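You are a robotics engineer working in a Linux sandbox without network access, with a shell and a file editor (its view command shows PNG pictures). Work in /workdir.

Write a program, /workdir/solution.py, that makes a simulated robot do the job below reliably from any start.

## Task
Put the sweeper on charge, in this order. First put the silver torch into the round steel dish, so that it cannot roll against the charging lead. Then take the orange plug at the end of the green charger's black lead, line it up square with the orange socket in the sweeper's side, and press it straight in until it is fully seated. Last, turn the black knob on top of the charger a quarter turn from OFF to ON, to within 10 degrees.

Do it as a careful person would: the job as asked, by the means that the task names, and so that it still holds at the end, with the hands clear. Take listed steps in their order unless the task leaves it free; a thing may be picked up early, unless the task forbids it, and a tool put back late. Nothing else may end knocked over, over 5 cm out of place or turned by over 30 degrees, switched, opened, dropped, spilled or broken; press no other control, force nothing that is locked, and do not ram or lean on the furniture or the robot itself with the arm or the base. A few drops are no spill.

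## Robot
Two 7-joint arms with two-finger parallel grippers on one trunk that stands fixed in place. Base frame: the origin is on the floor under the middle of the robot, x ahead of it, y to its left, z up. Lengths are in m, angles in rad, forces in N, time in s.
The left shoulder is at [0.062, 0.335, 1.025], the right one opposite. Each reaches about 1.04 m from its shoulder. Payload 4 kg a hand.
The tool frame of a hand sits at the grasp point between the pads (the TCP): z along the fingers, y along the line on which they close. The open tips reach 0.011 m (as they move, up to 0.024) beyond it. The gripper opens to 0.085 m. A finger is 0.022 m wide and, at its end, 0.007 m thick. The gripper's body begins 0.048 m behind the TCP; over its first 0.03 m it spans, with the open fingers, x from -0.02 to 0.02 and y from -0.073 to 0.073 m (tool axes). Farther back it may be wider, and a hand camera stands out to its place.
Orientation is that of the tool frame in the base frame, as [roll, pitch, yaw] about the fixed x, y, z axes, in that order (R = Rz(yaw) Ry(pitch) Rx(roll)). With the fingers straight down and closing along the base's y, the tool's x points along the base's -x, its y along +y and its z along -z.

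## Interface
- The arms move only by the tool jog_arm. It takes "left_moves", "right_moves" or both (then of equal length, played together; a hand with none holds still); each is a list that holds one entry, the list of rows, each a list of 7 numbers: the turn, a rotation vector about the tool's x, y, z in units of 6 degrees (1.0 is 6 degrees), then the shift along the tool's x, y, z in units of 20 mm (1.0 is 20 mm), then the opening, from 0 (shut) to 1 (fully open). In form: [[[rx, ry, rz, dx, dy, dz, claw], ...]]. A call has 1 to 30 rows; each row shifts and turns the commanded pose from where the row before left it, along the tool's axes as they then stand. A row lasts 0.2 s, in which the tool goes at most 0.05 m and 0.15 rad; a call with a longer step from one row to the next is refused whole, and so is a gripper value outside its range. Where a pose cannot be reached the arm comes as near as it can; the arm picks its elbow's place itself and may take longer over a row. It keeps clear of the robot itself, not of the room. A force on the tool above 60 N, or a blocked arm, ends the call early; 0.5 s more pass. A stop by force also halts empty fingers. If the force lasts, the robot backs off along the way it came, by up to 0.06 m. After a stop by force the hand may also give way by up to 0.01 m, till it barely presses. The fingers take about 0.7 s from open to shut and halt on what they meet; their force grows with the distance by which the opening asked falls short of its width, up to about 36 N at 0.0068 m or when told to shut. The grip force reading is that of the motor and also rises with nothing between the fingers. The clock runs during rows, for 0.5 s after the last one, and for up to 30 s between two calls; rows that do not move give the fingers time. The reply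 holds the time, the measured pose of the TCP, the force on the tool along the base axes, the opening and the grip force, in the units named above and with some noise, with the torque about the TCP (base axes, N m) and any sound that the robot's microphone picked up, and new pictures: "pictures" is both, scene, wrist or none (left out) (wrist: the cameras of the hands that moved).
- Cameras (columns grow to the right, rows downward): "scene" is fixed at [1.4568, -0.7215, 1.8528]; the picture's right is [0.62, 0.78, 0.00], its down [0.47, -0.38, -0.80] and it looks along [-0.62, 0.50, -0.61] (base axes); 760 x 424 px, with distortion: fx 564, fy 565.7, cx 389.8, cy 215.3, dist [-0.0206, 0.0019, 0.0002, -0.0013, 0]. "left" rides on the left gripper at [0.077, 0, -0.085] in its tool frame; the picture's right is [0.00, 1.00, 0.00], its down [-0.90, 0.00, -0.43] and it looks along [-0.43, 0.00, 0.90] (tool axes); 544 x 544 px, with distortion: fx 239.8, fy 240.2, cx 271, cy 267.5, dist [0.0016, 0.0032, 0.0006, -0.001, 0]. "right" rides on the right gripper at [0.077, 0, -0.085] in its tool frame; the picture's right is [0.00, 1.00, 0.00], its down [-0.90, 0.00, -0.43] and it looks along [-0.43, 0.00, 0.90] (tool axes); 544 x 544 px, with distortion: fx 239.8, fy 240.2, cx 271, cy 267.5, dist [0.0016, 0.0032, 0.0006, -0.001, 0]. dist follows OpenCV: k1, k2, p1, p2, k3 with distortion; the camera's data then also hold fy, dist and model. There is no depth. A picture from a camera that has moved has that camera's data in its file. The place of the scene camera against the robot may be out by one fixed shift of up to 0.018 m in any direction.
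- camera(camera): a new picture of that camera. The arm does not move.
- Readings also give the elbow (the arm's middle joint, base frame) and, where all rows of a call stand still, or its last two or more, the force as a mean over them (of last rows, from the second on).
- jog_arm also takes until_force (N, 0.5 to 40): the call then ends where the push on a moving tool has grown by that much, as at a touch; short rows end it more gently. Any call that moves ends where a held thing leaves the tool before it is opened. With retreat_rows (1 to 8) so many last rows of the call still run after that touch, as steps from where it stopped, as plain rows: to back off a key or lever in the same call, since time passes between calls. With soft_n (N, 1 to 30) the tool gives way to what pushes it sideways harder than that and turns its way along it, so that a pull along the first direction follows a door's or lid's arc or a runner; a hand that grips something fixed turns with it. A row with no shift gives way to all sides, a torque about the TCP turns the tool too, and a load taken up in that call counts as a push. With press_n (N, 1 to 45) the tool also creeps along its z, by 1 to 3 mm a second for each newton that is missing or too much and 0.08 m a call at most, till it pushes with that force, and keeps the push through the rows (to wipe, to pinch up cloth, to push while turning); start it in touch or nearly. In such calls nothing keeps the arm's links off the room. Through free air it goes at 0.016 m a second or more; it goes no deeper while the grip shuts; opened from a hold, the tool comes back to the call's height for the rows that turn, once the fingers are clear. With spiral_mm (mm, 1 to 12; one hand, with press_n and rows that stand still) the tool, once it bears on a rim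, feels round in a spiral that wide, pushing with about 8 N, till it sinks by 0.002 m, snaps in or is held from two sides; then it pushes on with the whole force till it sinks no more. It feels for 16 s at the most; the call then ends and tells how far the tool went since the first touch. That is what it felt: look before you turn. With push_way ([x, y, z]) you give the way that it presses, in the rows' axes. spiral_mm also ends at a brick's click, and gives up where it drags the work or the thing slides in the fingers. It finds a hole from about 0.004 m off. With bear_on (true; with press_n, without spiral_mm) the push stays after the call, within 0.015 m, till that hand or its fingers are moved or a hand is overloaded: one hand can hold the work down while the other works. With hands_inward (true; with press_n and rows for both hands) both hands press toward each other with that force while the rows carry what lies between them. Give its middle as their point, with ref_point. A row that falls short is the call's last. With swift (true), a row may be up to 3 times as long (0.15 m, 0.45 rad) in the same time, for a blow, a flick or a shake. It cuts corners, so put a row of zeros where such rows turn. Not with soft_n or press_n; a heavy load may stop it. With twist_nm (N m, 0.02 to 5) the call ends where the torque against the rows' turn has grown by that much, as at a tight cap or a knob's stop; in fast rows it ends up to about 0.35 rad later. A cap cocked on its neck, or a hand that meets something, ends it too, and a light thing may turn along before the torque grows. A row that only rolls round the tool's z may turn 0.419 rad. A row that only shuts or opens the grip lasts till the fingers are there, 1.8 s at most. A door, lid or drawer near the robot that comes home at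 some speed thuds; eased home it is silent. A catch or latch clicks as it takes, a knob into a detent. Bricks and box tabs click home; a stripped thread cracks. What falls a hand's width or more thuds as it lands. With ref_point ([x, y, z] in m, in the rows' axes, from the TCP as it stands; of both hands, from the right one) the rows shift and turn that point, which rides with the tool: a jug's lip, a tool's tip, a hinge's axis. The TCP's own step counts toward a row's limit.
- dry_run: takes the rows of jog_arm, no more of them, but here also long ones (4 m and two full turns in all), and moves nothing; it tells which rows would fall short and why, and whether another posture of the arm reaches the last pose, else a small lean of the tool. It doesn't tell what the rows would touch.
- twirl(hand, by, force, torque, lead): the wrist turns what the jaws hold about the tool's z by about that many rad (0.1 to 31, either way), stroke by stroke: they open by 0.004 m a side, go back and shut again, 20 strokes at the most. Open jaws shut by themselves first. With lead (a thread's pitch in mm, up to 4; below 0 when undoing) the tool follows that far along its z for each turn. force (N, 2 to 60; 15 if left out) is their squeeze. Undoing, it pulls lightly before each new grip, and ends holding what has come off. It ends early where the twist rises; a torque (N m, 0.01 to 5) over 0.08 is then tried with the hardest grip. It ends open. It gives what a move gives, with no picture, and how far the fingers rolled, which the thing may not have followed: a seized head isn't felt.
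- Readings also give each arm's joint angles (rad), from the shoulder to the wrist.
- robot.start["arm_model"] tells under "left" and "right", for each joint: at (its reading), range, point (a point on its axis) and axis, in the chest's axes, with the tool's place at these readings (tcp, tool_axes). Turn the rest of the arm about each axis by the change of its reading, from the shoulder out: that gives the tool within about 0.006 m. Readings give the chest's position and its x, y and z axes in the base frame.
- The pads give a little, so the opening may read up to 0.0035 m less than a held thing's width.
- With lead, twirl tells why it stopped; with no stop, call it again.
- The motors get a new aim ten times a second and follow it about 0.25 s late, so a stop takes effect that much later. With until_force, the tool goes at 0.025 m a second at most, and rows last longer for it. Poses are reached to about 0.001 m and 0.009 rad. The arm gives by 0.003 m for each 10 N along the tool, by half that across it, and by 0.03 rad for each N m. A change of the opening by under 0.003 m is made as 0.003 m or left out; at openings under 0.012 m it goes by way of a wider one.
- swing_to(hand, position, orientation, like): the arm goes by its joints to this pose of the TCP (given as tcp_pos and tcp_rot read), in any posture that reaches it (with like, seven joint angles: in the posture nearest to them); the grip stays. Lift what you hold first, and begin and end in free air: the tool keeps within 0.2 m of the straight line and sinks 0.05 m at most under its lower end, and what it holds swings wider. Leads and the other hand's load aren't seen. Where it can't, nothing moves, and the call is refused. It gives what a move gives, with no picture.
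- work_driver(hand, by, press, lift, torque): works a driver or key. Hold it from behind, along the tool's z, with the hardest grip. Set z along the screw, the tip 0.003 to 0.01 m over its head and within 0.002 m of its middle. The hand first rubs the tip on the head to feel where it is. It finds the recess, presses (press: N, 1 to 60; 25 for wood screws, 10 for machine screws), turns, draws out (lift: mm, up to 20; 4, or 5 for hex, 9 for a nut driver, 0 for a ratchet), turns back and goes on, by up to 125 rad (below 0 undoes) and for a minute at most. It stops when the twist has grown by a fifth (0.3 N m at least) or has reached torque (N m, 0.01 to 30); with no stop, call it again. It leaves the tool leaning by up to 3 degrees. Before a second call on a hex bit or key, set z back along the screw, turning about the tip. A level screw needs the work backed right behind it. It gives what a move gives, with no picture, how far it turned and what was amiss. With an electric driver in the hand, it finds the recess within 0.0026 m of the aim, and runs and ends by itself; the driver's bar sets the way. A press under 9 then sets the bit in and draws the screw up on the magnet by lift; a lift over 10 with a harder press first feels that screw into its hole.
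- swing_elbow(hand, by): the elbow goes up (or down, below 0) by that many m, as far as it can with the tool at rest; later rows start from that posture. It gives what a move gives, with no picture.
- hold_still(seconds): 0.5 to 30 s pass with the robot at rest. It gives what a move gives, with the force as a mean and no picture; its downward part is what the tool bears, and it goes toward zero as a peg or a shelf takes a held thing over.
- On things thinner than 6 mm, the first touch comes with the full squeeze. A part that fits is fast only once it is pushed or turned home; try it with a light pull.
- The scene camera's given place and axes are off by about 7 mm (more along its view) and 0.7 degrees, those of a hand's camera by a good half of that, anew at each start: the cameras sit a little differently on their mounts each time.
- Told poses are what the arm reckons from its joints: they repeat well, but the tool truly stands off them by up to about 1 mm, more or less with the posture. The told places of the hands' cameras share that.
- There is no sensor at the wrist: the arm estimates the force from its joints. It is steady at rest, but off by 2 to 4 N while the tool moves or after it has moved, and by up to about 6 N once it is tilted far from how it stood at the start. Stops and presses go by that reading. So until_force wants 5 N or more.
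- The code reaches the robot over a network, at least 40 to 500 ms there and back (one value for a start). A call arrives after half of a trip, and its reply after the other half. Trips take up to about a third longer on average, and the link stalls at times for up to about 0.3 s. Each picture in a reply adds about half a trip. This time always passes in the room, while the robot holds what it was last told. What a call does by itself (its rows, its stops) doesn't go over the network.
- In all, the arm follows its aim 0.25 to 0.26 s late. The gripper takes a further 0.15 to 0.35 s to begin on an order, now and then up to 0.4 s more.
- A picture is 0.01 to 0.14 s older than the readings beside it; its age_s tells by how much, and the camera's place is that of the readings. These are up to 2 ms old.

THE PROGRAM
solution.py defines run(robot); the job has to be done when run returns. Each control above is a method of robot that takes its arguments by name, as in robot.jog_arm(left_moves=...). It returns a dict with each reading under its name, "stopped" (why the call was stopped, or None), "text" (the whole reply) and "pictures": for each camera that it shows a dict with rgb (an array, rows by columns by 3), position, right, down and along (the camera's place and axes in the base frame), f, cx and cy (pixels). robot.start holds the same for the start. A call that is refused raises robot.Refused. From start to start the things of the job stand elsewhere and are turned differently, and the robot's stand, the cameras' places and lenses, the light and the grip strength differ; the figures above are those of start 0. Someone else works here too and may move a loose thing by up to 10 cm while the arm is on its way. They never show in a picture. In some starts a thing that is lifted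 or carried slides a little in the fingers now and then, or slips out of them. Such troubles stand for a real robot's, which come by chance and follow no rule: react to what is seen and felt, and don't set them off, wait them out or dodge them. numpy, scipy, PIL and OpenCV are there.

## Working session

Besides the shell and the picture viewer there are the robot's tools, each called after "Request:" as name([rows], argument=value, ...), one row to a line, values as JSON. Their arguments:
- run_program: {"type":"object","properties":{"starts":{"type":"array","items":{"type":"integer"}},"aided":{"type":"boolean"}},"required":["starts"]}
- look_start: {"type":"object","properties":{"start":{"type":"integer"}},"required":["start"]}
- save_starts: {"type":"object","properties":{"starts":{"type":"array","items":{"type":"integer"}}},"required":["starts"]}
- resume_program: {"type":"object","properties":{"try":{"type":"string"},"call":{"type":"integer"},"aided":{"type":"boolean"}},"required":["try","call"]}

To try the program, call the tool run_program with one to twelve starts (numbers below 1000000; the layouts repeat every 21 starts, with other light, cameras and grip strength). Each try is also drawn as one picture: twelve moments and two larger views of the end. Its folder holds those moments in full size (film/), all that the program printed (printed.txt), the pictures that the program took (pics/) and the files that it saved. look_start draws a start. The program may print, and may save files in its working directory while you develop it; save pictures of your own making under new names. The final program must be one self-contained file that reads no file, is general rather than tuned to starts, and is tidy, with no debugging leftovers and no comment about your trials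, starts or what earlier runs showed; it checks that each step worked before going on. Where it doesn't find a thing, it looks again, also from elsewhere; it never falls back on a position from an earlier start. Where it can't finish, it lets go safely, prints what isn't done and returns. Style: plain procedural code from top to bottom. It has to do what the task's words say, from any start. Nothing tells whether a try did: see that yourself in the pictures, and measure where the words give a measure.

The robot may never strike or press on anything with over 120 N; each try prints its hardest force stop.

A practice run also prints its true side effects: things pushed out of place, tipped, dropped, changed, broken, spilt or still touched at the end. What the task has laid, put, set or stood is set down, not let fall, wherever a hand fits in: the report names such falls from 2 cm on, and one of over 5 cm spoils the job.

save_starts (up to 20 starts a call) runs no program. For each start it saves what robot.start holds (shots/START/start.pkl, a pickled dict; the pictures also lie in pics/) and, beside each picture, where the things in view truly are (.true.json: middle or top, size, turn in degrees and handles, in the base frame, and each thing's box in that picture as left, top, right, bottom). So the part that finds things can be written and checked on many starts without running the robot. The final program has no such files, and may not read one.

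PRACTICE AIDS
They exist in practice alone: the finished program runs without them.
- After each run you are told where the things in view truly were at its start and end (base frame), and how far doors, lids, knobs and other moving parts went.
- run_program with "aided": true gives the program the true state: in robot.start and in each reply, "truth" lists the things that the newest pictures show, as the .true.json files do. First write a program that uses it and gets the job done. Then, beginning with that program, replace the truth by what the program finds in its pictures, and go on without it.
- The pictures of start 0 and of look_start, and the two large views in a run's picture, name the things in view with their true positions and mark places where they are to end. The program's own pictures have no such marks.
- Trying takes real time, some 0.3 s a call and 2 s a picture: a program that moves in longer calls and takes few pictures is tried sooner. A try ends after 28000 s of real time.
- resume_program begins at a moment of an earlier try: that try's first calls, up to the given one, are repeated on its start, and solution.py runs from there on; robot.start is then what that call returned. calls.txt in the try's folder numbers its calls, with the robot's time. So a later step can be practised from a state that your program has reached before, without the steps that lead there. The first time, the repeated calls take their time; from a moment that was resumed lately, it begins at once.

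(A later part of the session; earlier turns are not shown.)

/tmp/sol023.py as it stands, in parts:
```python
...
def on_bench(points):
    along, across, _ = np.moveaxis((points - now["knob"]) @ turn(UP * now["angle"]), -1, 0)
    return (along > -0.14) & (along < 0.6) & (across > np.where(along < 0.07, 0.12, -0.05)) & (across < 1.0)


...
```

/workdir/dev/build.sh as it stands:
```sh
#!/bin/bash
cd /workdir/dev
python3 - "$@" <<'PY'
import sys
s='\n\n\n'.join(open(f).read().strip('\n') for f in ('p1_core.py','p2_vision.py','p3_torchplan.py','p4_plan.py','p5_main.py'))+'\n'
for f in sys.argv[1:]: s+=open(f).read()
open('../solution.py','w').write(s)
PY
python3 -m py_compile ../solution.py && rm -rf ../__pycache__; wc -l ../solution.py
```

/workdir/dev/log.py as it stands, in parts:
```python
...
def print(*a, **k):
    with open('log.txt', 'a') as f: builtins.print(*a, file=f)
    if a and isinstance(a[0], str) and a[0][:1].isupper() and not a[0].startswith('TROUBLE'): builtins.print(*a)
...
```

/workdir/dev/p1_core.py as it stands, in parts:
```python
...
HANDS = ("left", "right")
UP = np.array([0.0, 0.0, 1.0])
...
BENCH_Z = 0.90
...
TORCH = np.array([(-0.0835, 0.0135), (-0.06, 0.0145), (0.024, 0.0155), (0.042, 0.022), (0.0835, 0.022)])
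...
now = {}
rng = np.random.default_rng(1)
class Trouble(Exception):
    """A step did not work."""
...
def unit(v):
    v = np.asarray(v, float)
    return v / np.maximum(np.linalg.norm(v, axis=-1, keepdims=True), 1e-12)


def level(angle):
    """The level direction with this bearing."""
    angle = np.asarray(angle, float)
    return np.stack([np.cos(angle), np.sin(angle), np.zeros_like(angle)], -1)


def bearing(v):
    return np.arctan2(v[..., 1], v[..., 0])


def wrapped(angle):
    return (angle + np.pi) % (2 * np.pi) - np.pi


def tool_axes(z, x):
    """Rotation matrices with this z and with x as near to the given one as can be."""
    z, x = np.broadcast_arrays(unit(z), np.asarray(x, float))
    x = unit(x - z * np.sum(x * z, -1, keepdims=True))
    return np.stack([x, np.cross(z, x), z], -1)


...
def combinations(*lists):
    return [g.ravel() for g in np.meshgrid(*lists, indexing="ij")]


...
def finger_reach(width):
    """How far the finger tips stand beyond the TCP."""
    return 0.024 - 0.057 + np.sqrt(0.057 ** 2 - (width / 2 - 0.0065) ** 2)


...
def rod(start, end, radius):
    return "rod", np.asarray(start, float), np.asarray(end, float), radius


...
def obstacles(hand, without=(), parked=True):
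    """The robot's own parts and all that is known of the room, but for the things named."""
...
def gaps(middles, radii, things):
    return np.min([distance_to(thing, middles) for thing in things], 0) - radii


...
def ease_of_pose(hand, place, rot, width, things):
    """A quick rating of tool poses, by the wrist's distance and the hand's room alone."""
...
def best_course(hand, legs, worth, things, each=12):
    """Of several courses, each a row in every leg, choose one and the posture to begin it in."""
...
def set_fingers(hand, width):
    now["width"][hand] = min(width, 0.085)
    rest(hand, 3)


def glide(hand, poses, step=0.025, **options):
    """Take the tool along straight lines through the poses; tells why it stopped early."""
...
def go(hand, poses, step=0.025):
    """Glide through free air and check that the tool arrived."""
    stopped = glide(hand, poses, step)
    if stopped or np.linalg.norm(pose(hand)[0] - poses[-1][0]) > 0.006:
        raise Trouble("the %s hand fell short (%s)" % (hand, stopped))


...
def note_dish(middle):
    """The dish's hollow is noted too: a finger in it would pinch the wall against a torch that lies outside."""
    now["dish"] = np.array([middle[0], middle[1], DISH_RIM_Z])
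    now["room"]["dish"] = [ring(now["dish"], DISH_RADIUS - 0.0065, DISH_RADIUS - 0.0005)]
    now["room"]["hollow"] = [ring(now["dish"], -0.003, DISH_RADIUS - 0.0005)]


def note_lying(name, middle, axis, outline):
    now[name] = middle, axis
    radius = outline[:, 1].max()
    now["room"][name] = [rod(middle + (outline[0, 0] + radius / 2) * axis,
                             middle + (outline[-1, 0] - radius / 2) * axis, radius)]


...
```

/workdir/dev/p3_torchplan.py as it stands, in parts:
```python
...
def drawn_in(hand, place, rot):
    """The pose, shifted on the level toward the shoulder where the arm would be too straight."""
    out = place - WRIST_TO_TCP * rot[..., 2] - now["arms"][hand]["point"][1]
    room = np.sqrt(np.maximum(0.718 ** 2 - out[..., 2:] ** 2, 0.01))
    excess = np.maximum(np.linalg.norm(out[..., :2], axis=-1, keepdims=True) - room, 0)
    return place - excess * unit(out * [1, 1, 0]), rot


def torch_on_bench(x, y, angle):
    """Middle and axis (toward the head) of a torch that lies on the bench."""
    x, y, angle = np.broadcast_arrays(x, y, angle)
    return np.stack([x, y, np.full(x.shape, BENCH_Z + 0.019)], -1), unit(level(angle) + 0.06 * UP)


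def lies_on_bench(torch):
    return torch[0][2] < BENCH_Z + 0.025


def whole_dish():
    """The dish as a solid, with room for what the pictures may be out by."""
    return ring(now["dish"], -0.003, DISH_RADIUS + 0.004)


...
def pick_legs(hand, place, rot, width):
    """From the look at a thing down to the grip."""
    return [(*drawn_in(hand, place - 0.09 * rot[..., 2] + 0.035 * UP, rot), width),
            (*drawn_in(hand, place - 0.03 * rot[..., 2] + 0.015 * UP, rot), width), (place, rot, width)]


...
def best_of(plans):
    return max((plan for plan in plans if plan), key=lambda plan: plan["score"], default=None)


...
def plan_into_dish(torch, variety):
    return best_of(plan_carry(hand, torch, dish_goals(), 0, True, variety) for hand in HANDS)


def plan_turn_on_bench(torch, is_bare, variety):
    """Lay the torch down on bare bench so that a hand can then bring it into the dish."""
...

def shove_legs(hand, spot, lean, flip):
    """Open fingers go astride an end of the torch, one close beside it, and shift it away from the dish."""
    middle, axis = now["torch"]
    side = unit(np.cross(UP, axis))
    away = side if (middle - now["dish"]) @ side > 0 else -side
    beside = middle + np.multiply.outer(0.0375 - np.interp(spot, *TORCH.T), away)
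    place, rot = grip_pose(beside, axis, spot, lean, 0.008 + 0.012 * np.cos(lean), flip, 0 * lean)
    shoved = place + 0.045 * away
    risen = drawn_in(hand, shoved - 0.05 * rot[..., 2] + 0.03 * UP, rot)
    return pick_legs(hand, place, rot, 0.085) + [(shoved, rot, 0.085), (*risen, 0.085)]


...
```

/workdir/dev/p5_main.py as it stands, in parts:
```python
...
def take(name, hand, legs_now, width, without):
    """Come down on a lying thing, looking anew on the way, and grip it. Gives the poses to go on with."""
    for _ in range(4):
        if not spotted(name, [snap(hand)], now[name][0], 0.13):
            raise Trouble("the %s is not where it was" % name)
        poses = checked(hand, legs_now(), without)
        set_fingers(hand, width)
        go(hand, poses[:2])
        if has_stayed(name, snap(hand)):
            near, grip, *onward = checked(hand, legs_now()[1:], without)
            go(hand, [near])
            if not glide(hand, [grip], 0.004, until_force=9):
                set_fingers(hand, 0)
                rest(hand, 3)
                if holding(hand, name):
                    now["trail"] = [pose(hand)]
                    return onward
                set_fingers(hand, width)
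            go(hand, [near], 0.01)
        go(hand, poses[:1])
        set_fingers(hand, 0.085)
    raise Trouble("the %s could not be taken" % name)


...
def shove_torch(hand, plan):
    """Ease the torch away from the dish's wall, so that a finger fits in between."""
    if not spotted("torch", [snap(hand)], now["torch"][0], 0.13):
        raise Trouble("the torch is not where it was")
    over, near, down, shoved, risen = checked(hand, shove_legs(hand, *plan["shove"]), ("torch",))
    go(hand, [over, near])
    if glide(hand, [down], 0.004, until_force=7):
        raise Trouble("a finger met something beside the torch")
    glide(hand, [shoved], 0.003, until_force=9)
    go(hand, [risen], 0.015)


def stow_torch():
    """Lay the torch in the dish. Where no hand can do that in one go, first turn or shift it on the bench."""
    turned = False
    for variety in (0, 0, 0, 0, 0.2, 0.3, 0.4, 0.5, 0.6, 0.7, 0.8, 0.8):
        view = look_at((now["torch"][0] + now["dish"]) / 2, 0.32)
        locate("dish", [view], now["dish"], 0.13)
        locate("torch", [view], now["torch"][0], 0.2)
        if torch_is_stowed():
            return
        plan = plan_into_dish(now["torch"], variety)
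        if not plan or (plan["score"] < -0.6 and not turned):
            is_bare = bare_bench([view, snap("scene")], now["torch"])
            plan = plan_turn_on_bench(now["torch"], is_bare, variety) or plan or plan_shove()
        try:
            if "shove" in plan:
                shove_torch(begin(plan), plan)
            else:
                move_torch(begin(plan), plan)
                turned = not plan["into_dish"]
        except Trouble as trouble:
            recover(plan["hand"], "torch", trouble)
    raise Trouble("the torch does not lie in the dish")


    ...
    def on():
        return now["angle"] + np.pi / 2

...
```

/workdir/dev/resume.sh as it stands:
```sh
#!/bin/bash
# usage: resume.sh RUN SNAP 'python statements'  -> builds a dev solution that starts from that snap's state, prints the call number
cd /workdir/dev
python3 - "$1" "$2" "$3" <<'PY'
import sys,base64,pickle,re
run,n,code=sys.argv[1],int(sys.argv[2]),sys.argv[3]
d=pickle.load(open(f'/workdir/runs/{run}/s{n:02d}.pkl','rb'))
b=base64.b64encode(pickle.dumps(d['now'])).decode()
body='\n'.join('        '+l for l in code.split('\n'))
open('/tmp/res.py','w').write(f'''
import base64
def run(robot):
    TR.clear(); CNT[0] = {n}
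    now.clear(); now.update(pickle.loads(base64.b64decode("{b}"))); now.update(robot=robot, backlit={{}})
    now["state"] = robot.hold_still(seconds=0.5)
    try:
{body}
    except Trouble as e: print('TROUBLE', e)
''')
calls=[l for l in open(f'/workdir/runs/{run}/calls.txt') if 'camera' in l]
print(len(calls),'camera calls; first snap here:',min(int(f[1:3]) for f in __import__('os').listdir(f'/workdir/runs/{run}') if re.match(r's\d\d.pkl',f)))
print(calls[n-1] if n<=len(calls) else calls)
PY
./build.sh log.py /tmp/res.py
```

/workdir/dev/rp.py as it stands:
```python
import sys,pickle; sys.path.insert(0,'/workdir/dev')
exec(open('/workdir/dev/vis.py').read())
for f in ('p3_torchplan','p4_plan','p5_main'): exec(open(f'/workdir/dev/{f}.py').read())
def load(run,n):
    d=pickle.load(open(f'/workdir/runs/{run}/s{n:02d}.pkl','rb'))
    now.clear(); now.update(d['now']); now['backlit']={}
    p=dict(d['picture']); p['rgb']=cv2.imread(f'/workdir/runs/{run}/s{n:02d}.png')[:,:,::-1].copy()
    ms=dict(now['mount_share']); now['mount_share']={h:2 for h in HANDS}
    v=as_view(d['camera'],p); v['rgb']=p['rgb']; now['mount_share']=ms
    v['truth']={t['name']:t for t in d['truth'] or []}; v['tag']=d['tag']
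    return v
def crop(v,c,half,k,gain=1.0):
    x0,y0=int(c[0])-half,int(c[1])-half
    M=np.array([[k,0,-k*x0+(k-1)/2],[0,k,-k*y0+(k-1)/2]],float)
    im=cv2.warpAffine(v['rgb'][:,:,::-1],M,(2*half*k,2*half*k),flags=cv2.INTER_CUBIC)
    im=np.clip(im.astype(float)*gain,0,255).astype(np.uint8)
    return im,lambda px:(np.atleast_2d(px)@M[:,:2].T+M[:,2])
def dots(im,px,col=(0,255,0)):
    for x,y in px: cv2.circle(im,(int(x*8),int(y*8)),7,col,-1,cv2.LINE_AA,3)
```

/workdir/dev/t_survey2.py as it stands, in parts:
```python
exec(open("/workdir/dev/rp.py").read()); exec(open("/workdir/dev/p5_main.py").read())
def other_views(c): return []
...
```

```bash
cd /workdir/dev; cp p3_torchplan.py /tmp/p3_open.py; cp p5_main.py /tmp/p5_open.py
python3 - <<'PY'
s=open('p3_torchplan.py').read()
i=s.index('def shove_legs')
s=s[:i]+'''def shove_legs(hand, spot, gap, heading, tilt, spin):
    """The shut fingers come down between the dish and an end of the torch, and draw the torch away."""
    middle, axis = now["torch"]
    side = unit(np.cross(UP, axis))
    away = side if (middle - now["dish"]) @ side > 0 else -side
    spot, gap, tilt = (np.asarray(x)[..., None] for x in (spot, gap, tilt))
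    rot = tool_axes(np.sin(tilt) * level(heading) - np.cos(tilt) * UP, level(heading + spin))
    tip = (middle + spot * axis - gap * away) * [1, 1, 0] + (BENCH_Z + 0.005 + 0.011 * np.sin(tilt)) * UP
    place = tip - finger_reach(0) * rot[..., 2]
    shoved = place + (gap + 0.015) * away
    risen = drawn_in(hand, shoved - 0.07 * rot[..., 2] + 0.035 * UP, rot)
    return pick_legs(hand, place, rot, 0) + [(shoved, rot, 0), (*risen, 0)]


def plan_shove():
    """For a torch that lies too near the dish's wall to be gripped."""
    ways = combinations([-0.075, -0.06, 0.06, 0.075], [0.035, 0.045, 0.055], np.radians(np.arange(0, 360, 20)),
                        np.radians([5, 20, 35, 45, 55]), np.radians([0, 90, 180, 270]))
    spot, gap, _, tilt, _ = ways
    plans = []
    for hand in HANDS:
        legs = shove_legs(hand, *ways)
        ease = np.min([ease_of_pose(hand, *leg, obstacles(hand) + [whole_dish()]) for leg in legs[1:3]], 0)
        worth = np.where(ease > 0, ease, -9) - 0.5 * tilt - 10 * np.abs(spot) - 5 * gap
        some = np.argsort(-(worth + rng.uniform(0, 0.2, len(worth))))[:40]
        legs = [(place[some], rot[some], width) for place, rot, width in legs]
        plan = best_course(hand, legs, worth[some], obstacles(hand, without=("torch",)))
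        plans.append(plan and dict(plan, shove=[way[some[plan["index"]]] for way in ways]))
    plan = best_of(plans)
    if not lies_on_bench(now["torch"]) or not plan or plan["score"] < -5:
        raise Trouble("no hand can take the torch")
    return plan
'''
open('p3_torchplan.py','w').write(s)
s=open('p5_main.py').read()
old=s[s.index('    go(hand, [over, near])\n    if glide(hand, [down], 0.004, until_force=7):'):s.index('def stow_torch')]
new='''    set_fingers(hand, 0)
    go(hand, [over, near])
    if glide(hand, [down], 0.004, until_force=7):
        go(hand, [near, over], 0.015)
    else:
        glide(hand, [shoved], 0.003, until_force=9)
        go(hand, [risen], 0.015)


'''
s=s.replace(old,new)
open('p5_main.py','w').write(s)
PY
cat vis.py | head -20; ls /workdir/runs | grep -E '^01[0-9]' | tr '\n' ' '; python3 -c "
import numpy as np
print(0.024 - 0.057 + np.sqrt(0.057 ** 2 - (0 - 0.0065) ** 2))"
```

```text
import sys,time; sys.path.insert(0,'/workdir/dev')
import geo
for f in ('p1_core','p2_vision'): exec(open(f'/workdir/dev/{f}.py').read())
np.set_printoptions(precision=4,suppress=True,linewidth=200)
def init(st):
    now.clear(); now.update(state=st,room={},arms={h:read_arm(st['arm_model'][h],np.array(st['chest position'])) for h in HANDS},width={h:.085 for h in HANDS},mount={c:np.zeros(3) for c in ('scene',)+HANDS},backlit={},mount_share={}); now["home"]={h:joints(h) for h in HANDS}
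def draw(im,px,col=(0,255,0),k=1):
    for x,y in px: cv2.circle(im,(int((x+.5)*k*8-4),int((y+.5)*k*8-4)),8,col,-1,cv2.LINE_AA,3)
010_start0 010_start2 011_start0 011_start1 011_start2 011_start6 012_start2 013_start2 013_start3 013_start4 013_start5 013_start6 013_start7 014_start3 015_start10 015_start11 015_start12 015_start13 015_start8 015_start9 016_start14 016_start15 016_start16 016_start17 016_start18 016_start19 016_start20 016_start21 016_start22 017_start14 017_start18 017_start23 017_start24 017_start25 017_start26 017_start27 017_start28 017_start29 017_start30 017_start31 017_start39 018_start10 018_start13 018_start15 018_start17 018_start2 018_start20 018_start6 018_start8 019_start1 019_start15 019_start17 019_start20 019_start4 019_start9 0.02362817320027196
```

```bash
cd /workdir; nproc; for r in 024_start43 016_start14 016_start15 016_start17 017_start25 017_start30 015_start10 015_start12; do (OMP_NUM_THREADS=1 timeout 560 python3 /tmp/t24.py $r > /tmp/cov_$r.txt 2>&1 &) ; done; sleep 200; cat /tmp/cov_*.txt
```

```text
2
  none: side -34 t -0.007 gap 0.000 yaw -3 [0.64 0.56]
015_start10 DSDS-DDTTSSDDS 8.1 s each
  none: side -38 t -0.024 gap 0.000 yaw -63 [ 0.87 -0.06]
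  none: side -34 t -0.007 gap 0.000 yaw -58 [ 0.86 -0.05]
  none: side 17 t 0.059 gap 0.000 yaw 172 [ 0.97 -0.1 ]
  none: side -47 t 0.014 gap 0.000 yaw 109 [ 0.85 -0.04]
  none: side -18 t -0.060 gap 0.005 yaw -43 [ 0.91 -0.1 ]
  none: side -48 t -0.028 gap 0.015 yaw -72 [ 0.84 -0.06]
015_start12 D-TS-D--TSST-- 7.5 s each
  none: side -38 t -0.024 gap 0.000 yaw -49 [ 0.89 -0.06]
  none: side -34 t -0.007 gap 0.000 yaw -45 [ 0.88 -0.05]
  none: side 17 t 0.059 gap 0.000 yaw -175 [ 1.   -0.07]
  none: side -47 t 0.014 gap 0.000 yaw 122 [ 0.87 -0.04]
  none: side -64 t 0.002 gap 0.015 yaw 105 [ 0.84 -0.01]
  none: side -18 t -0.060 gap 0.005 yaw -29 [ 0.95 -0.09]
  none: side -48 t -0.028 gap 0.015 yaw -59 [ 0.87 -0.06]
016_start14 D-TS-D---SST-- 7.3 s each
  none: side -38 t -0.024 gap 0.000 yaw -58 [ 0.88 -0.07]
  none: side -34 t -0.007 gap 0.000 yaw -54 [ 0.87 -0.06]
  none: side 17 t 0.059 gap 0.000 yaw 176 [ 0.99 -0.1 ]
  none: side -47 t 0.014 gap 0.000 yaw 113 [ 0.86 -0.05]
  none: side -18 t -0.060 gap 0.005 yaw -39 [ 0.93 -0.11]
  none: side -48 t -0.028 gap 0.015 yaw -68 [ 0.86 -0.07]
016_start15 D-TS-D--SSST-- 7.2 s each
  none: side -38 t -0.024 gap 0.000 yaw -60 [ 0.87 -0.04]
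  none: side -34 t -0.007 gap 0.000 yaw -56 [ 0.86 -0.03]
  none: side 17 t 0.059 gap 0.000 yaw 174 [ 0.98 -0.07]
  none: side -47 t 0.014 gap 0.000 yaw 111 [ 0.85 -0.02]
  none: side -18 t -0.060 gap 0.005 yaw -41 [ 0.91 -0.08]
  none: side -48 t -0.028 gap 0.015 yaw -70 [ 0.84 -0.04]
016_start17 D-TS-D--TSST-- 7.5 s each
  none: side -68 t 0.039 gap 0.000 yaw -134 [0.95 0.03]
  none: side -4 t -0.024 gap 0.000 yaw 110 [ 0.9  -0.06]
  none: side -34 t -0.007 gap 0.000 yaw -100 [ 0.91 -0.05]
  none: side 17 t 0.059 gap 0.000 yaw 131 [ 0.96 -0.16]
  none: side -18 t -0.060 gap 0.005 yaw -84 [ 0.91 -0.12]
017_start25 DS---T-STSST-S 7.0 s each
  none: side -38 t -0.024 gap 0.000 yaw -71 [0.9  0.02]
  none: side -68 t 0.039 gap 0.000 yaw -101 [0.89 0.13]
  none: side -34 t -0.007 gap 0.000 yaw -67 [0.89 0.03]
  none: side 17 t 0.059 gap 0.000 yaw 164 [ 1.   -0.03]
  none: side -47 t 0.014 gap 0.000 yaw 100 [0.89 0.04]
  none: side -18 t -0.060 gap 0.005 yaw -51 [ 0.94 -0.03]
  none: side -48 t -0.028 gap 0.015 yaw -81 [0.88 0.03]
017_start30 D--S-D--SSST-- 5.6 s each
  none: side -38 t -0.024 gap 0.000 yaw -64 [0.88 0.01]
  none: side -34 t -0.007 gap 0.000 yaw -60 [0.87 0.02]
  none: side 17 t 0.059 gap 0.000 yaw 170 [ 0.98 -0.03]
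  none: side -47 t 0.014 gap 0.000 yaw 107 [0.86 0.03]
  none: side -48 t -0.028 gap 0.015 yaw -74 [0.86 0.01]
024_start43 D-TS-D--SSSTT- 6.8 s each
```

```bash
cd /workdir; cat > /tmp/t25.py <<'EOF'
exec(open('/workdir/dev/rp.py').read())
import sys,re,time
def shove_legs(hand, spot, gap, heading, tilt, spin):
    middle, axis = now["torch"]
    side = unit(np.cross(UP, axis))
    away = side if (middle - now["dish"]) @ side > 0 else -side
    spot, gap, tilt = (np.asarray(x)[..., None] for x in (spot, gap, tilt))
    rot = tool_axes(np.sin(tilt) * level(heading) - np.cos(tilt) * UP, level(heading + spin))
    tip = (middle + spot * axis - gap * away) * [1, 1, 0] + (BENCH_Z + 0.005 + 0.011 * np.sin(tilt)) * UP
    place = tip - finger_reach(0) * rot[..., 2]
    shoved = place + np.where(gap > 0, (gap + 0.015) * away, -0.09 * np.sign(spot) * level(bearing(axis)) + 0.01 * away)
    risen = drawn_in(hand, shoved - 0.07 * rot[..., 2] + 0.035 * UP, rot)
    return pick_legs(hand, place, rot, 0) + [(shoved, rot, 0), (*risen, 0)]
def plan_shove(mode):
    if mode==0: ways = combinations([-0.075, -0.06, 0.06, 0.075], [0.03,0.04,0.05,0.06,0.075], np.radians(np.arange(0, 360, 15)), np.radians([5, 20, 30,38, 45,52, 58]), np.radians([0, 90, 180, 270]))
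    else: ways = combinations([-0.11,-0.125,0.11,0.125], [0], np.radians(np.arange(0, 360, 15)), np.radians([5, 20, 30,38, 45,52, 58]), np.radians([0, 90, 180, 270]))
    spot, gap, _, tilt, _ = ways
    plans = []
    m,a=now['torch']
    body=[rod(m-0.076*a,m+0.03*a,0.015),rod(m+0.042*a,m+0.073*a,0.022)]
    for hand in HANDS:
        legs = shove_legs(hand, *ways)
        ease = np.min([ease_of_pose(hand, *leg, obstacles(hand,without=('torch',)) + [whole_dish()]) for leg in legs[1:4]], 0)
        e2 = np.min([ease_of_pose(hand, *leg, body) for leg in legs[1:3]], 0)
        ease=np.minimum(ease,e2+0.3)
        worth = np.where(ease > 0, ease, -9) - 0.5 * tilt - 10 * np.abs(spot) - 5 * gap
        some = np.argsort(-(worth + rng.uniform(0, 0.2, len(worth))))[:40]
        legs = [(place[some], rot[some], width) for place, rot, width in legs]
        plan = best_course(hand, legs, worth[some], obstacles(hand, without=("torch",))) if ease.max()>0 else None
        plans.append(plan and dict(plan, shove=[way[some[plan["index"]]] for way in ways]))
    plan = best_of(plans)
    return plan if plan and plan['score']>-5 else None
r=np.random.default_rng(7)
for run in sys.argv[1:]:
    v=load(run,1); note_dish(now['dish']); t0=time.time(); res=[]
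    for h in HANDS: now['state'][h+'_joint angles']=now['home'][h]
    m0=now['torch'][0]; b0=bearing(m0-now['dish']); print(run,now['dish'],m0)
    for k in range(14):
        b=b0+r.uniform(-1.2,1.2); t=r.uniform(-0.06,0.06); gap=r.choice([0,0,0.005,0.015]); yaw=b+r.choice([-1,1])*np.pi/2
        sp=np.linspace(-.083,.083,40); rad=np.interp(sp,*TORCH.T)
        for dist in np.arange(0.07,0.13,0.001):
            m=now['dish']+dist*level(b)-t*level(yaw)
            if (np.linalg.norm((m+sp[:,None]*level(yaw)-now['dish'])[:,:2],axis=1)-rad).min()>0.067+gap: break
        note_lying('torch',*torch_on_bench(m[0],m[1],yaw),TORCH)
        res.append(('S' if plan_shove(0) else '-')+('A' if plan_shove(1) else '-'))
    print(run,' '.join(res),'%.1f s each'%((time.time()-t0)/14),flush=True)
EOF
(OMP_NUM_THREADS=1 python3 /tmp/t25.py 024_start43 017_start30 > /tmp/a.txt 2>&1 &); OMP_NUM_THREADS=1 python3 /tmp/t25.py 016_start14 017_start25; sleep 5; cat /tmp/a.txt
```

```text
016_start14 [0.9363 0.0122 0.942 ] [ 0.906  -0.1388  0.919 ]
016_start14 SA -A SA SA -A SA -A SA SA SA SA SA -A SA 2.8 s each
017_start25 [ 0.9887 -0.0553  0.942 ] [ 0.8274 -0.127   0.919 ]
017_start25 SA -A SA SA SA SA SA -A SA SA -A SA SA -A 2.6 s each
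024_start43 [0.941  0.0658 0.942 ] [ 0.8567 -0.1047  0.919 ]
024_start43 SA -A SA SA -A SA -A SA SA SA SA SA -A SA 3.0 s each
017_start30 [0.9663 0.0729 0.942 ] [ 0.8492 -0.106   0.919 ]
017_start30 SA -A -A SA -A SA SA -A -A SA -A SA SA -A 2.7 s each
```

```bash
cd /workdir/dev; grep -n "def on_bench" -A8 p2_vision.py; grep -n "def see_torch" -B60 -A32 p2_vision.py | sed -n 1,130p
```

```text
317:def on_bench(points):
318-    along, across, _ = np.moveaxis((points - now["knob"]) @ turn(UP * now["angle"]), -1, 0)
319-    return (along > -0.14) & (along < 0.6) & (across > np.where(along < 0.07, 0.12, -0.05)) & (across < 1.0)
320-
321-
322-def see_charger(view, centre, reach):
323-    """Score, foot of the knob, and the direction from the label toward the knob's side."""
324-    score, knob, angle = search("charger", view, centre, reach, CHARGER_TOP_Z)
325-    label = lines(rectangle(-0.1195, -0.0495, -0.04, 0.09))
328-
329-
330-def see_rim(view, guess):
331-    """The middle of the dish's rim, and the share of it that was seen."""
332-    middle, _, share = fit_edges([view], "coolness", lines(circle(DISH_RADIUS)), guess, np.eye(3),
333-                                 [0.007, 0.007, 0, 0, 0, 0], 25, (9, 6, 4, 3))
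334-    return middle, share
335-
336-
337-def see_dish(view, centre, reach):
338-    """Score and middle of the dish's rim."""
339-    score, middle, _ = search("dish", view, centre, reach, DISH_RIM_Z, on_bench)
340-    middle, share = see_rim(view, middle)
341-    return score + 0.4 * (share - 0.6), middle, UP
342-
343-
344-def without_dish(view):
345-    """The picture with the dish blanked out, since it is of the torch's colour."""
346-    shown = np.ones_like(view["clear"])
347-    blank_out(shown, project(view, now["dish"] + circle(DISH_RADIUS + 0.003)))
348-    return dict(view, clear=view["clear"] * shown, silver=view["silver"] * shown)
349-
350-
351-def rests_on_rim():
352-    """Middles and axes of the torch in all the ways in which it can come to rest against the dish's rim."""
353-    x, y = combinations(np.arange(-0.14, 0.141, 0.008), np.arange(-0.06, 0.061, 0.006))
354-    spot, side = combinations(np.linspace(TORCH[0, 0], TORCH[-1, 0], 50), [-0.7, 0, 0.7])
355-    radius = np.interp(spot, *TORCH.T)
356-    ground = np.interp(np.hypot(x[:, None] + spot, y[:, None] + side * radius), [0.062, 0.07, DISH_RADIUS, 0.076],
357-                       [DISH_FLOOR_Z, DISH_RIM_Z, DISH_RIM_Z, BENCH_Z])
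358-    slopes = np.arange(-0.5, 0.51, 0.02)
359-    heights = ((ground + radius * np.sqrt(1 - side ** 2))[:, None] - slopes[:, None] * spot).max(-1)
360-    lowest = (heights + 0.01 * slopes).argmin(1)
361-    on_rim = ground.max(1) > DISH_RIM_Z - 0.005
362-    middles = np.column_stack([x, y, heights[np.arange(len(x)), lowest] - DISH_RIM_Z])[on_rim]
363-    axes = unit(level(0.0) + slopes[lowest][on_rim, None] * UP)
364-    turns = np.swapaxes(turn(np.radians(np.arange(0, 360, 5.0))[:, None] * UP), 1, 2)
365-    return now["dish"] + (middles @ turns).reshape(-1, 3), (axes @ turns).reshape(-1, 3)
366-
367-
368-def colour_step(view, pixels, way):
369-    """How much the colour changes from one side of each pixel to the other."""
370-    limit = np.array(view["light"].shape[::-1]) - 1
371-    sides = (np.clip(pixels + k * way, 0, limit).round().astype(int) for k in (2.5, -2.5))
372-    one, other = (view["colours"][:, side[..., 1], side[..., 0]] for side in sides)
373-    return np.linalg.norm(one - other, axis=0)
374-
375-
376-def outline_scores(view, middles, axes):
377-    """For many poses of the torch, how well edges in the picture run along its sides and ends."""
378-    spots = np.arange(-0.078, 0.08, 0.012)[:, None]
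379-    aside = unit(np.cross(axes, middles - eye_of(view)))[:, None]
380-    sides = [way * (spots * axes[:, None] + np.interp(way * spots, *TORCH.T) * aside) for way in (1, -1)]
381-    path = project(view, middles[:, None] + np.hstack(sides))
382-    ahead = np.roll(path, -1, 1) - path
383-    across = colour_step(view, path + ahead / 2, unit(ahead)[..., ::-1] * [1, -1])
384-    along = colour_step(view, path + ahead / 2, unit(ahead))
385-    return ramp(across - 1.5 * along, 0, 30).sum(1)
386-
387-
388:def see_torch_on_rim(view):
389-    """The share of its border that was seen, and the middle and axis, of a torch in or against the dish."""
390-    middles, axes = rests_on_rim()
391-    spots = np.arange(-0.075, 0.08, 0.01)[:, None]
392-    line = middles[:, None] + spots * axes[:, None]
393-    shine = np.maximum(without_dish(view)["silver"], -0.4)
394-    score = values_at(shine, project(view, line)).sum(1) + outline_scores(view, middles, axes)
395-    some, guesses = np.argsort(-score)[:3000], [now["torch"]] if "torch" in now else []
396-    while len(some) and len(guesses) < 25:
397-        guesses.append((middles[some[0]], axes[some[0]]))
398-        some = some[np.linalg.norm(line[some] - line[some[0]], axis=-1).max(1) > 0.01]
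399-    best = 0, *guesses[0]
400-    for middle, axis in guesses:
401-        middle, rot, share = fit_edges([view], "colours", solid(TORCH), middle, frame_of(axis),
402-                                       [0.01, 0.008, 0.002, 0, 0.04, 0.1], 25, (6, 4, 3, 2))
403-        spine = middle + spots * rot[:, 0]
404-        on_wood = np.maximum(-values_at(shine, project(view, spine + 0.005 * UP)), 0).sum()
405-        share = share * min(1, values_at(view["clear"], project(view, spine)).mean() / 0.7) - 0.15 * on_wood
406-        if np.linalg.norm((spine - now["dish"])[:, :2], axis=1).min() > DISH_RADIUS + 0.01:
407-            continue
408-        if share > best[0]:
409-            best = share, middle, rot[:, 0]
410-        if share > 0.75:
411-            break
412-    return best
413-
414-
415:def see_torch(view, centre, reach):
416-    """Score, middle and axis (toward the head) of the torch, be it on the bench or in the dish."""
417-    def beside_dish(points):
418-        return on_bench(points) & (np.linalg.norm((points - now["dish"])[..., :2], axis=-1) > DISH_RADIUS + 0.005)
419-
420-    bench = without_dish(view)
421-    _, place, angle = search("torch", bench, centre, reach, BENCH_Z + 0.027, beside_dish)
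422-    guesses = [torch_on_bench(*place[:2], angle + half) for half in (0, np.pi)]
423-    if "torch" in now:
424-        guesses.append(torch_on_bench(*now["torch"][0][:2], bearing(now["torch"][1])))
425-    fits = [fit_torch(bench, middle, frame_of(axis), [0.024, 0.012, 0, 0, 0, 0.2]) for middle, axis in guesses]
426-    score, hidden, middle, rot = max(fits, key=lambda fit: fit[0])
427-    score -= 0.25 * hidden
428-    if not beside_dish(middle + np.linspace(-0.07, 0.07, 9)[:, None] * rot[:, 0]).all():
429-        score = 0
430-    if score < 0.75 and np.linalg.norm(eye_of(view) - now["dish"]) < 0.45:
431-        share, *on_rim = see_torch_on_rim(view)
432-        if share > 0.45:
433-            return 0.3 + share, *on_rim
434-    return score, *torch_on_bench(*middle[:2], bearing(rot[:, 0]))
435-
436-
437-def see_plug(view, centre, reach):
438-    """Score, middle and axis (toward the nose) of the plug where it lies on the bench."""
439-    score, place, angle = search("plug", view, centre, reach, BENCH_Z + 0.018, on_bench)
440-    middle, rot, share = fit_edges([view], "redness", solid(PLUG), place, turn(UP * angle),
441-                                   [0.01, 0.01, 0.0005, 0, 0.01, 0.2], 25)
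442-    return score - 0.3 * (share < 0.3), middle, rot[:, 0]
443-
444-
445-def see_socket(view, centre, reach):
446-    """Score and middle of the socket's rim, beside the bench."""
447-    score, place, _ = search("socket", view, centre, reach, SOCKET_RIM_Z - 0.016, lambda points: ~on_bench(points))
```

```bash
cd /workdir/dev
python3 - <<'PY'
s=open('p3_torchplan.py').read()
i=s.index('def shove_legs')
s=s[:i]+'''def shove_path(spot, aside):
    """For a finger that starts `spot` along the torch and `aside` from it: that place and its way to the torch."""
    middle, axis = now["torch"]
    ahead, side = level(bearing(axis)), level(bearing(axis) + np.pi / 2)
    spot, aside = np.asarray(spot)[..., None], np.asarray(aside)[..., None]
    start = middle * [1, 1, 0] + BENCH_Z * UP + spot * ahead + aside * side
    return start, (np.clip(spot, -0.08, 0.08) - spot) * ahead - aside * side


def shove_legs(hand, spot, aside, heading, tilt, spin):
    """The shut fingers come down beside the torch or behind an end of it, and push it some 0.05 m on."""
    start, way = shove_path(spot, aside)
    tilt = np.asarray(tilt)[..., None]
    rot = tool_axes(np.sin(tilt) * level(heading) - np.cos(tilt) * UP, level(heading + spin))
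    place = start + (0.005 + 0.011 * np.sin(tilt)) * UP - finger_reach(0) * rot[..., 2]
    shoved = place + way + 0.03 * unit(way)
    risen = drawn_in(hand, shoved - 0.07 * rot[..., 2] + 0.035 * UP, rot)
    return pick_legs(hand, place, rot, 0) + [(shoved, rot, 0), (*risen, 0)]


def shove_starts():
    """Starts (spot, aside) from which the torch moves over free bench, and where its middle then comes to."""
    starts = np.vstack([np.column_stack(combinations([-0.125, -0.11, 0.11, 0.125], [0])),
                        np.column_stack(combinations([-0.07, 0, 0.07], [-0.065, -0.05, -0.035, 0.035, 0.05, 0.065]))])
    middle, axis = now["torch"]
    ways = unit(shove_path(*starts.T)[1])
    line = middle + np.linspace(-0.07, 0.07, 15)[:, None] * axis
    lines_after = line + np.multiply.outer([0, 0.025, 0.05, 0.08], ways)[:, :, None]
    room = gaps(lines_after, 0.022, sum((now["room"][name] for name in ("dish", "charger", "plug")), [])).min(-1)
    free = (room.min(0) > np.minimum(room[0] - 0.004, 0.01)) & on_bench(lines_after[-1]).all(-1)
    return starts[free], middle + 0.05 * ways[free]


def plan_shove():
    """For a torch that no hand can grip where it lies: shift it away from the dish and toward the robot."""
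    starts, ends = shove_starts()
    which, *hold = combinations(np.arange(len(starts)), np.radians(np.arange(0, 360, 15)),
                                np.radians([5, 20, 35, 45, 55]), np.radians([0, 90, 180, 270]))
    shoves = np.column_stack([starts[which], *hold])
    middle, axis = now["torch"]
    body = [rod(middle - 0.076 * axis, middle + 0.03 * axis, 0.015),
            rod(middle + 0.042 * axis, middle + 0.073 * axis, 0.022)]
    plans = []
    for hand in HANDS if len(shoves) and lies_on_bench(now["torch"]) else ():
        things, legs = obstacles(hand, without=("torch",)), shove_legs(hand, *shoves.T)
        ease = np.min([ease_of_pose(hand, *leg, things + [whole_dish()]) for leg in legs[2:4]]
                      + [ease_of_pose(hand, *leg, body) + 0.3 for leg in legs[1:3]], 0)
        gain = 20 * np.minimum(np.linalg.norm(ends - now["dish"], axis=1), 0.17) - 10 * np.linalg.norm(ends, axis=1)
        worth = gain[which] + 0.5 * ease - 0.5 * shoves[:, 3] + rng.uniform(0, 0.2, len(ease))
        some = [i for i in np.argsort(-worth) if ease[i] > 0][:40]
        if some:
            plan = best_course(hand, shove_legs(hand, *shoves[some].T), worth[some], things)
            plans.append(plan and dict(plan, shove=shoves[some[plan["index"]]]))
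    if not best_of(plans):
        raise Trouble("no hand can take the torch")
    return best_of(plans)
'''
open('p3_torchplan.py','w').write(s)
PY
cat > /tmp/t24.py <<'EOF'
exec(open('/workdir/dev/rp.py').read())
import sys,re,time
r=np.random.default_rng(7)
for run in sys.argv[1:]:
    v=load(run,1); note_dish(now['dish']); t0=time.time(); res=[]
    for h in HANDS: now['state'][h+'_joint angles']=now['home'][h]
    m0=now['torch'][0]; b0=bearing(m0-now['dish'])
    for k in range(14):
        b=b0+r.uniform(-1.2,1.2); t=r.uniform(-0.06,0.06); gap=r.choice([0,0,0.005,0.015]); yaw=b+r.choice([-1,1])*np.pi/2
        sp=np.linspace(-.083,.083,40); rad=np.interp(sp,*TORCH.T)
        for dist in np.arange(0.07,0.13,0.001):
            m=now['dish']+dist*level(b)-t*level(yaw)
            if (np.linalg.norm((m+sp[:,None]*level(yaw)-now['dish'])[:,:2],axis=1)-rad).min()>0.067+gap: break
        s=''; m1=m.copy()
        for it in range(5):
            note_lying('torch',*torch_on_bench(m[0],m[1],yaw),TORCH)
            p=plan_into_dish(now['torch'],0); k='D'
            if not p or p['score']<-.6:
                q=plan_turn_on_bench(now['torch'],lambda pl:on_bench(pl),0)
                if q: p,k=q,'T'
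            if not p:
                try:
                    p=plan_shove(); k='a' if p['shove'][1]==0 else 's'
                    m=m+0.05*unit(shove_path(*p['shove'][:2])[1])
                except Trouble: k='-'
            s+=k
            if k in 'DT-': break
        res.append(s)
        if k in '-as': print('  none:',s,' side %.0f t %.3f gap %.3f yaw %.0f'%(np.degrees(wrapped(b-b0)),t,gap,np.degrees(wrapped(yaw))),np.round(m1[:2],2),np.round(m[:2],2))
    print(run,' '.join(res),'%.1f s each'%((time.time()-t0)/14),flush=True)
EOF
cd /workdir; (OMP_NUM_THREADS=1 python3 /tmp/t24.py 024_start43 017_start30 015_start10 > /tmp/a.txt 2>&1 &); OMP_NUM_THREADS=1 python3 /tmp/t24.py 016_start14 017_start25 015_start12; sleep 15; cat /tmp/a.txt
```

```text
  none: -  side 17 t 0.059 gap 0.000 yaw -175 [ 1.   -0.07] [ 1.   -0.07]
  none: -  side -18 t -0.060 gap 0.005 yaw -29 [ 0.95 -0.09] [ 0.95 -0.09]
016_start14 D aT T sD aD D - sD sD sT sD T - sD 3.4 s each
  none: -  side 33 t -0.049 gap 0.000 yaw -33 [ 0.99 -0.15] [ 0.99 -0.15]
  none: aaaaa  side -48 t -0.007 gap 0.000 yaw 66 [ 0.92 -0.01] [0.94 0.03]
  none: aaa-  side 51 t 0.019 gap 0.005 yaw 165 [ 0.98 -0.15] [ 1.13 -0.19]
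  none: a-  side 59 t 0.006 gap 0.000 yaw 173 [ 0.98 -0.14] [ 1.03 -0.14]
017_start25 T - sT sT sT sT T aaaaa sT T aaa- D sT a- 3.5 s each
  none: -  side 56 t -0.042 gap 0.000 yaw 31 [ 1.01 -0.05] [ 1.01 -0.05]
015_start12 T sD T aT aT T sD sD sD - T sT sD aT 4.4 s each
  none: -  side 17 t 0.059 gap 0.000 yaw 170 [ 0.98 -0.03] [ 0.98 -0.03]
024_start43 D aD T sD aaaT D - aD sT sT sD T T sT 4.0 s each
  none: -  side 33 t -0.049 gap 0.000 yaw 0 [ 1.02 -0.01] [ 1.02 -0.01]
  none: aaa-  side 1 t 0.045 gap 0.005 yaw 148 [ 0.95 -0.03] [ 1.08 -0.11]
  none: aaaaa  side -48 t -0.007 gap 0.000 yaw 99 [0.88 0.07] [0.88 0.12]
  none: a-  side 51 t 0.019 gap 0.005 yaw -162 [ 1.01 -0.01] [1.06 0.01]
  none: a-  side 59 t 0.006 gap 0.000 yaw -154 [1.01 0.  ] [1.05 0.02]
017_start30 D - aaa- sD asD T T aaaaa asD sD a- D sD a- 2.7 s each
  none: -  side 56 t -0.042 gap 0.000 yaw 87 [0.72 0.68] [0.72 0.68]
015_start10 D sD D aD aD D sD sD sD - D sD T D 3.5 s each
```

```bash
cd /workdir; cat > /tmp/t26.py <<'EOF'
exec(open('/workdir/dev/rp.py').read())
v=load('017_start30',1); note_dish(now['dish'])
for h in HANDS: now['state'][h+'_joint angles']=now['home'][h]
print(now['dish'],now['plug'],now['knob'],np.degrees(now['angle']),now['socket'])
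for m in ([0.88,0.07],[0.872,0.12],[0.864,0.17]):
    note_lying('torch',*torch_on_bench(m[0],m[1],np.radians(99)),TORCH)
    st,en=shove_starts(); print(m,st.tolist())
    try: p=plan_shove(); print(p['hand'],p['shove'],p['score'])
    except Trouble as e: print(e)
    print(plan_turn_on_bench(now['torch'],lambda pl:on_bench(pl),0))
EOF
python3 /tmp/t26.py
```

```text
[0.9663 0.0729 0.942 ] (array([0.7357, 0.1457, 0.918 ]), array([0.6438, 0.7652, 0.    ])) [ 0.4698 -0.1879  1.    ] -44.59873175035263 [0.6004 0.4316 0.8709]
[0.88, 0.07] [[-0.125, 0.0], [-0.11, 0.0], [0.11, 0.0], [0.125, 0.0], [-0.07, -0.065], [-0.07, -0.05], [-0.07, -0.035], [0.0, -0.065], [0.0, -0.05], [0.0, -0.035], [0.07, -0.065], [0.07, -0.05], [0.07, -0.035]]
right [-0.11    0.      0.7854  0.7854  0.    ] -9.786192808923937
None
[0.872, 0.12] [[-0.125, 0.0], [-0.11, 0.0], [0.11, 0.0], [0.125, 0.0]]
left [-0.125   0.      0.      0.7854  4.7124] -9.289450702150345
None
[0.864, 0.17] [[-0.125, 0.0], [-0.11, 0.0]]
right [-0.125   0.      0.2618  0.7854  1.5708] -8.713555739954606
None
```

```bash
cd /workdir/dev
python3 - <<'PY'
s=open('p3_torchplan.py').read()
s=s.replace("np.multiply.outer([0, 0.025, 0.05, 0.08], ways)","np.multiply.outer([0, 0.025, 0.06], ways)")
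s=s.replace("""    free = (room.min(0) > np.minimum(room[0] - 0.004, 0.01)) & on_bench(lines_after[-1]).all(-1)
""","""    free = (room.min(0) > np.minimum(room[0] - 0.004, 0.01)) & on_bench(lines_after[-1]).all(-1)
    free &= ways @ level(bearing(middle)) < 0.7
""")
s=s.replace('"""Starts (spot, aside) from which the torch moves over free bench, and where its middle then comes to."""','"""Starts (spot, aside) that move the torch over free bench and not out of reach, and where it then lies."""')
open('p3_torchplan.py','w').write(s)
s=open('p5_main.py').read()
s=s.replace('"""Ease the torch away from the dish\'s wall, so that a finger fits in between."""','"""Ease the torch along the bench with the shut fingers."""')
open('p5_main.py','w').write(s)
PY
cat /workdir/runs/023_start43/calls.txt | sed -n 1,24p | cut -c1-150; ./resume.sh 024_start43 1 'note_dish(now["dish"]); stow_torch()'
```

```text
1 11.5 s swing_to
2 11.8 s camera
3 18.4 s swing_to
4 18.6 s camera
5 21.0 s jog_arm
6 22.8 s jog_arm
7 23.0 s camera
8 24.4 s jog_arm
9 27.5 s jog_arm
10 29.3 s jog_arm
11 30.6 s jog_arm
12 32.6 s jog_arm
13 35.2 s jog_arm
14 37.4 s jog_arm
15 41.3 s jog_arm
16 43.4 s jog_arm
17 48.5 s swing_to
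18 48.8 s camera
19 50.1 s camera
20 56.4 s swing_to
21 56.6 s camera
22 58.4 s jog_arm
23 62.4 s jog_arm
24 66.8 s swing_to
19 camera calls; first snap here: 1
2 12.0 s camera

1876 ../solution.py
```

Request:
resume_program(try="023_start43", call=16, aided=true)

```text
start 43: the program ran to its end; ended at 520 s after 226 calls; force stops 0; side effects: fuse dish was pushed out of place; picture: runs/025_start43/film.png
truly, at the start (base frame, m): torch middle [0.863, -0.105, 0.922], turned -62.0 degrees; steel parts dish middle [0.959, 0.055, 0.921], turned 44.0 degrees; orange charge plug middle [0.689, 0.18, 0.918], turned -45.0 degrees; orange charge socket middle [0.568, 0.476, 0.859], turned -45.0 degrees; charger switch middle [0.431, -0.141, 1.01], turned to 0.0 degrees (shut 0.0, open 90.0); measuring jug middle [0.594, -0.269, 0.972], turned 55.0 degrees; charger cord middle [0.593, 0.03, 0.905]
truly, at the end (base frame, m): torch middle [0.906, -0.023, 0.917], turned -17.0 degrees; steel parts dish middle [1.02, 0.235, 0.921], turned 48.0 degrees; orange charge plug middle [0.689, 0.18, 0.918], turned -45.0 degrees; orange charge socket middle [0.568, 0.476, 0.859], turned -45.0 degrees; charger switch middle [0.431, -0.141, 1.01], turned to 0.0 degrees (shut 0.0, open 90.0); spare blue fuse middle [0.852, 0.211, 0.902], turned -25.0 degrees; charger cord middle [0.593, 0.03, 0.905]; measuring jug middle [0.594, -0.269, 0.972], turned 55.0 degrees; microfibre cloth middle [1.057, 0.323, 0.908], its own corners [[0.893, 0.31, 0.91], [1.069, 0.24, 0.903], [1.202, 0.284, 0.903], [1.061, 0.459, 0.904]], 70% lying open; spanner middle [0.884, 0.417, 0.904], turned 40.0 degrees
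truly, parts that move: charger switch turns from 0 (shut) to 90 (open) degrees: 0 at the start, 0 to 0 on the way, 0 at the end; left cab door turns from 0 (shut) to 100 (open) degrees: 0 at the start, 0 to 0 on the way, 0 at the end
Trying again, since the left arm has no free way from where it stands.
Trying again, since the torch slipped out of the fingers.
```

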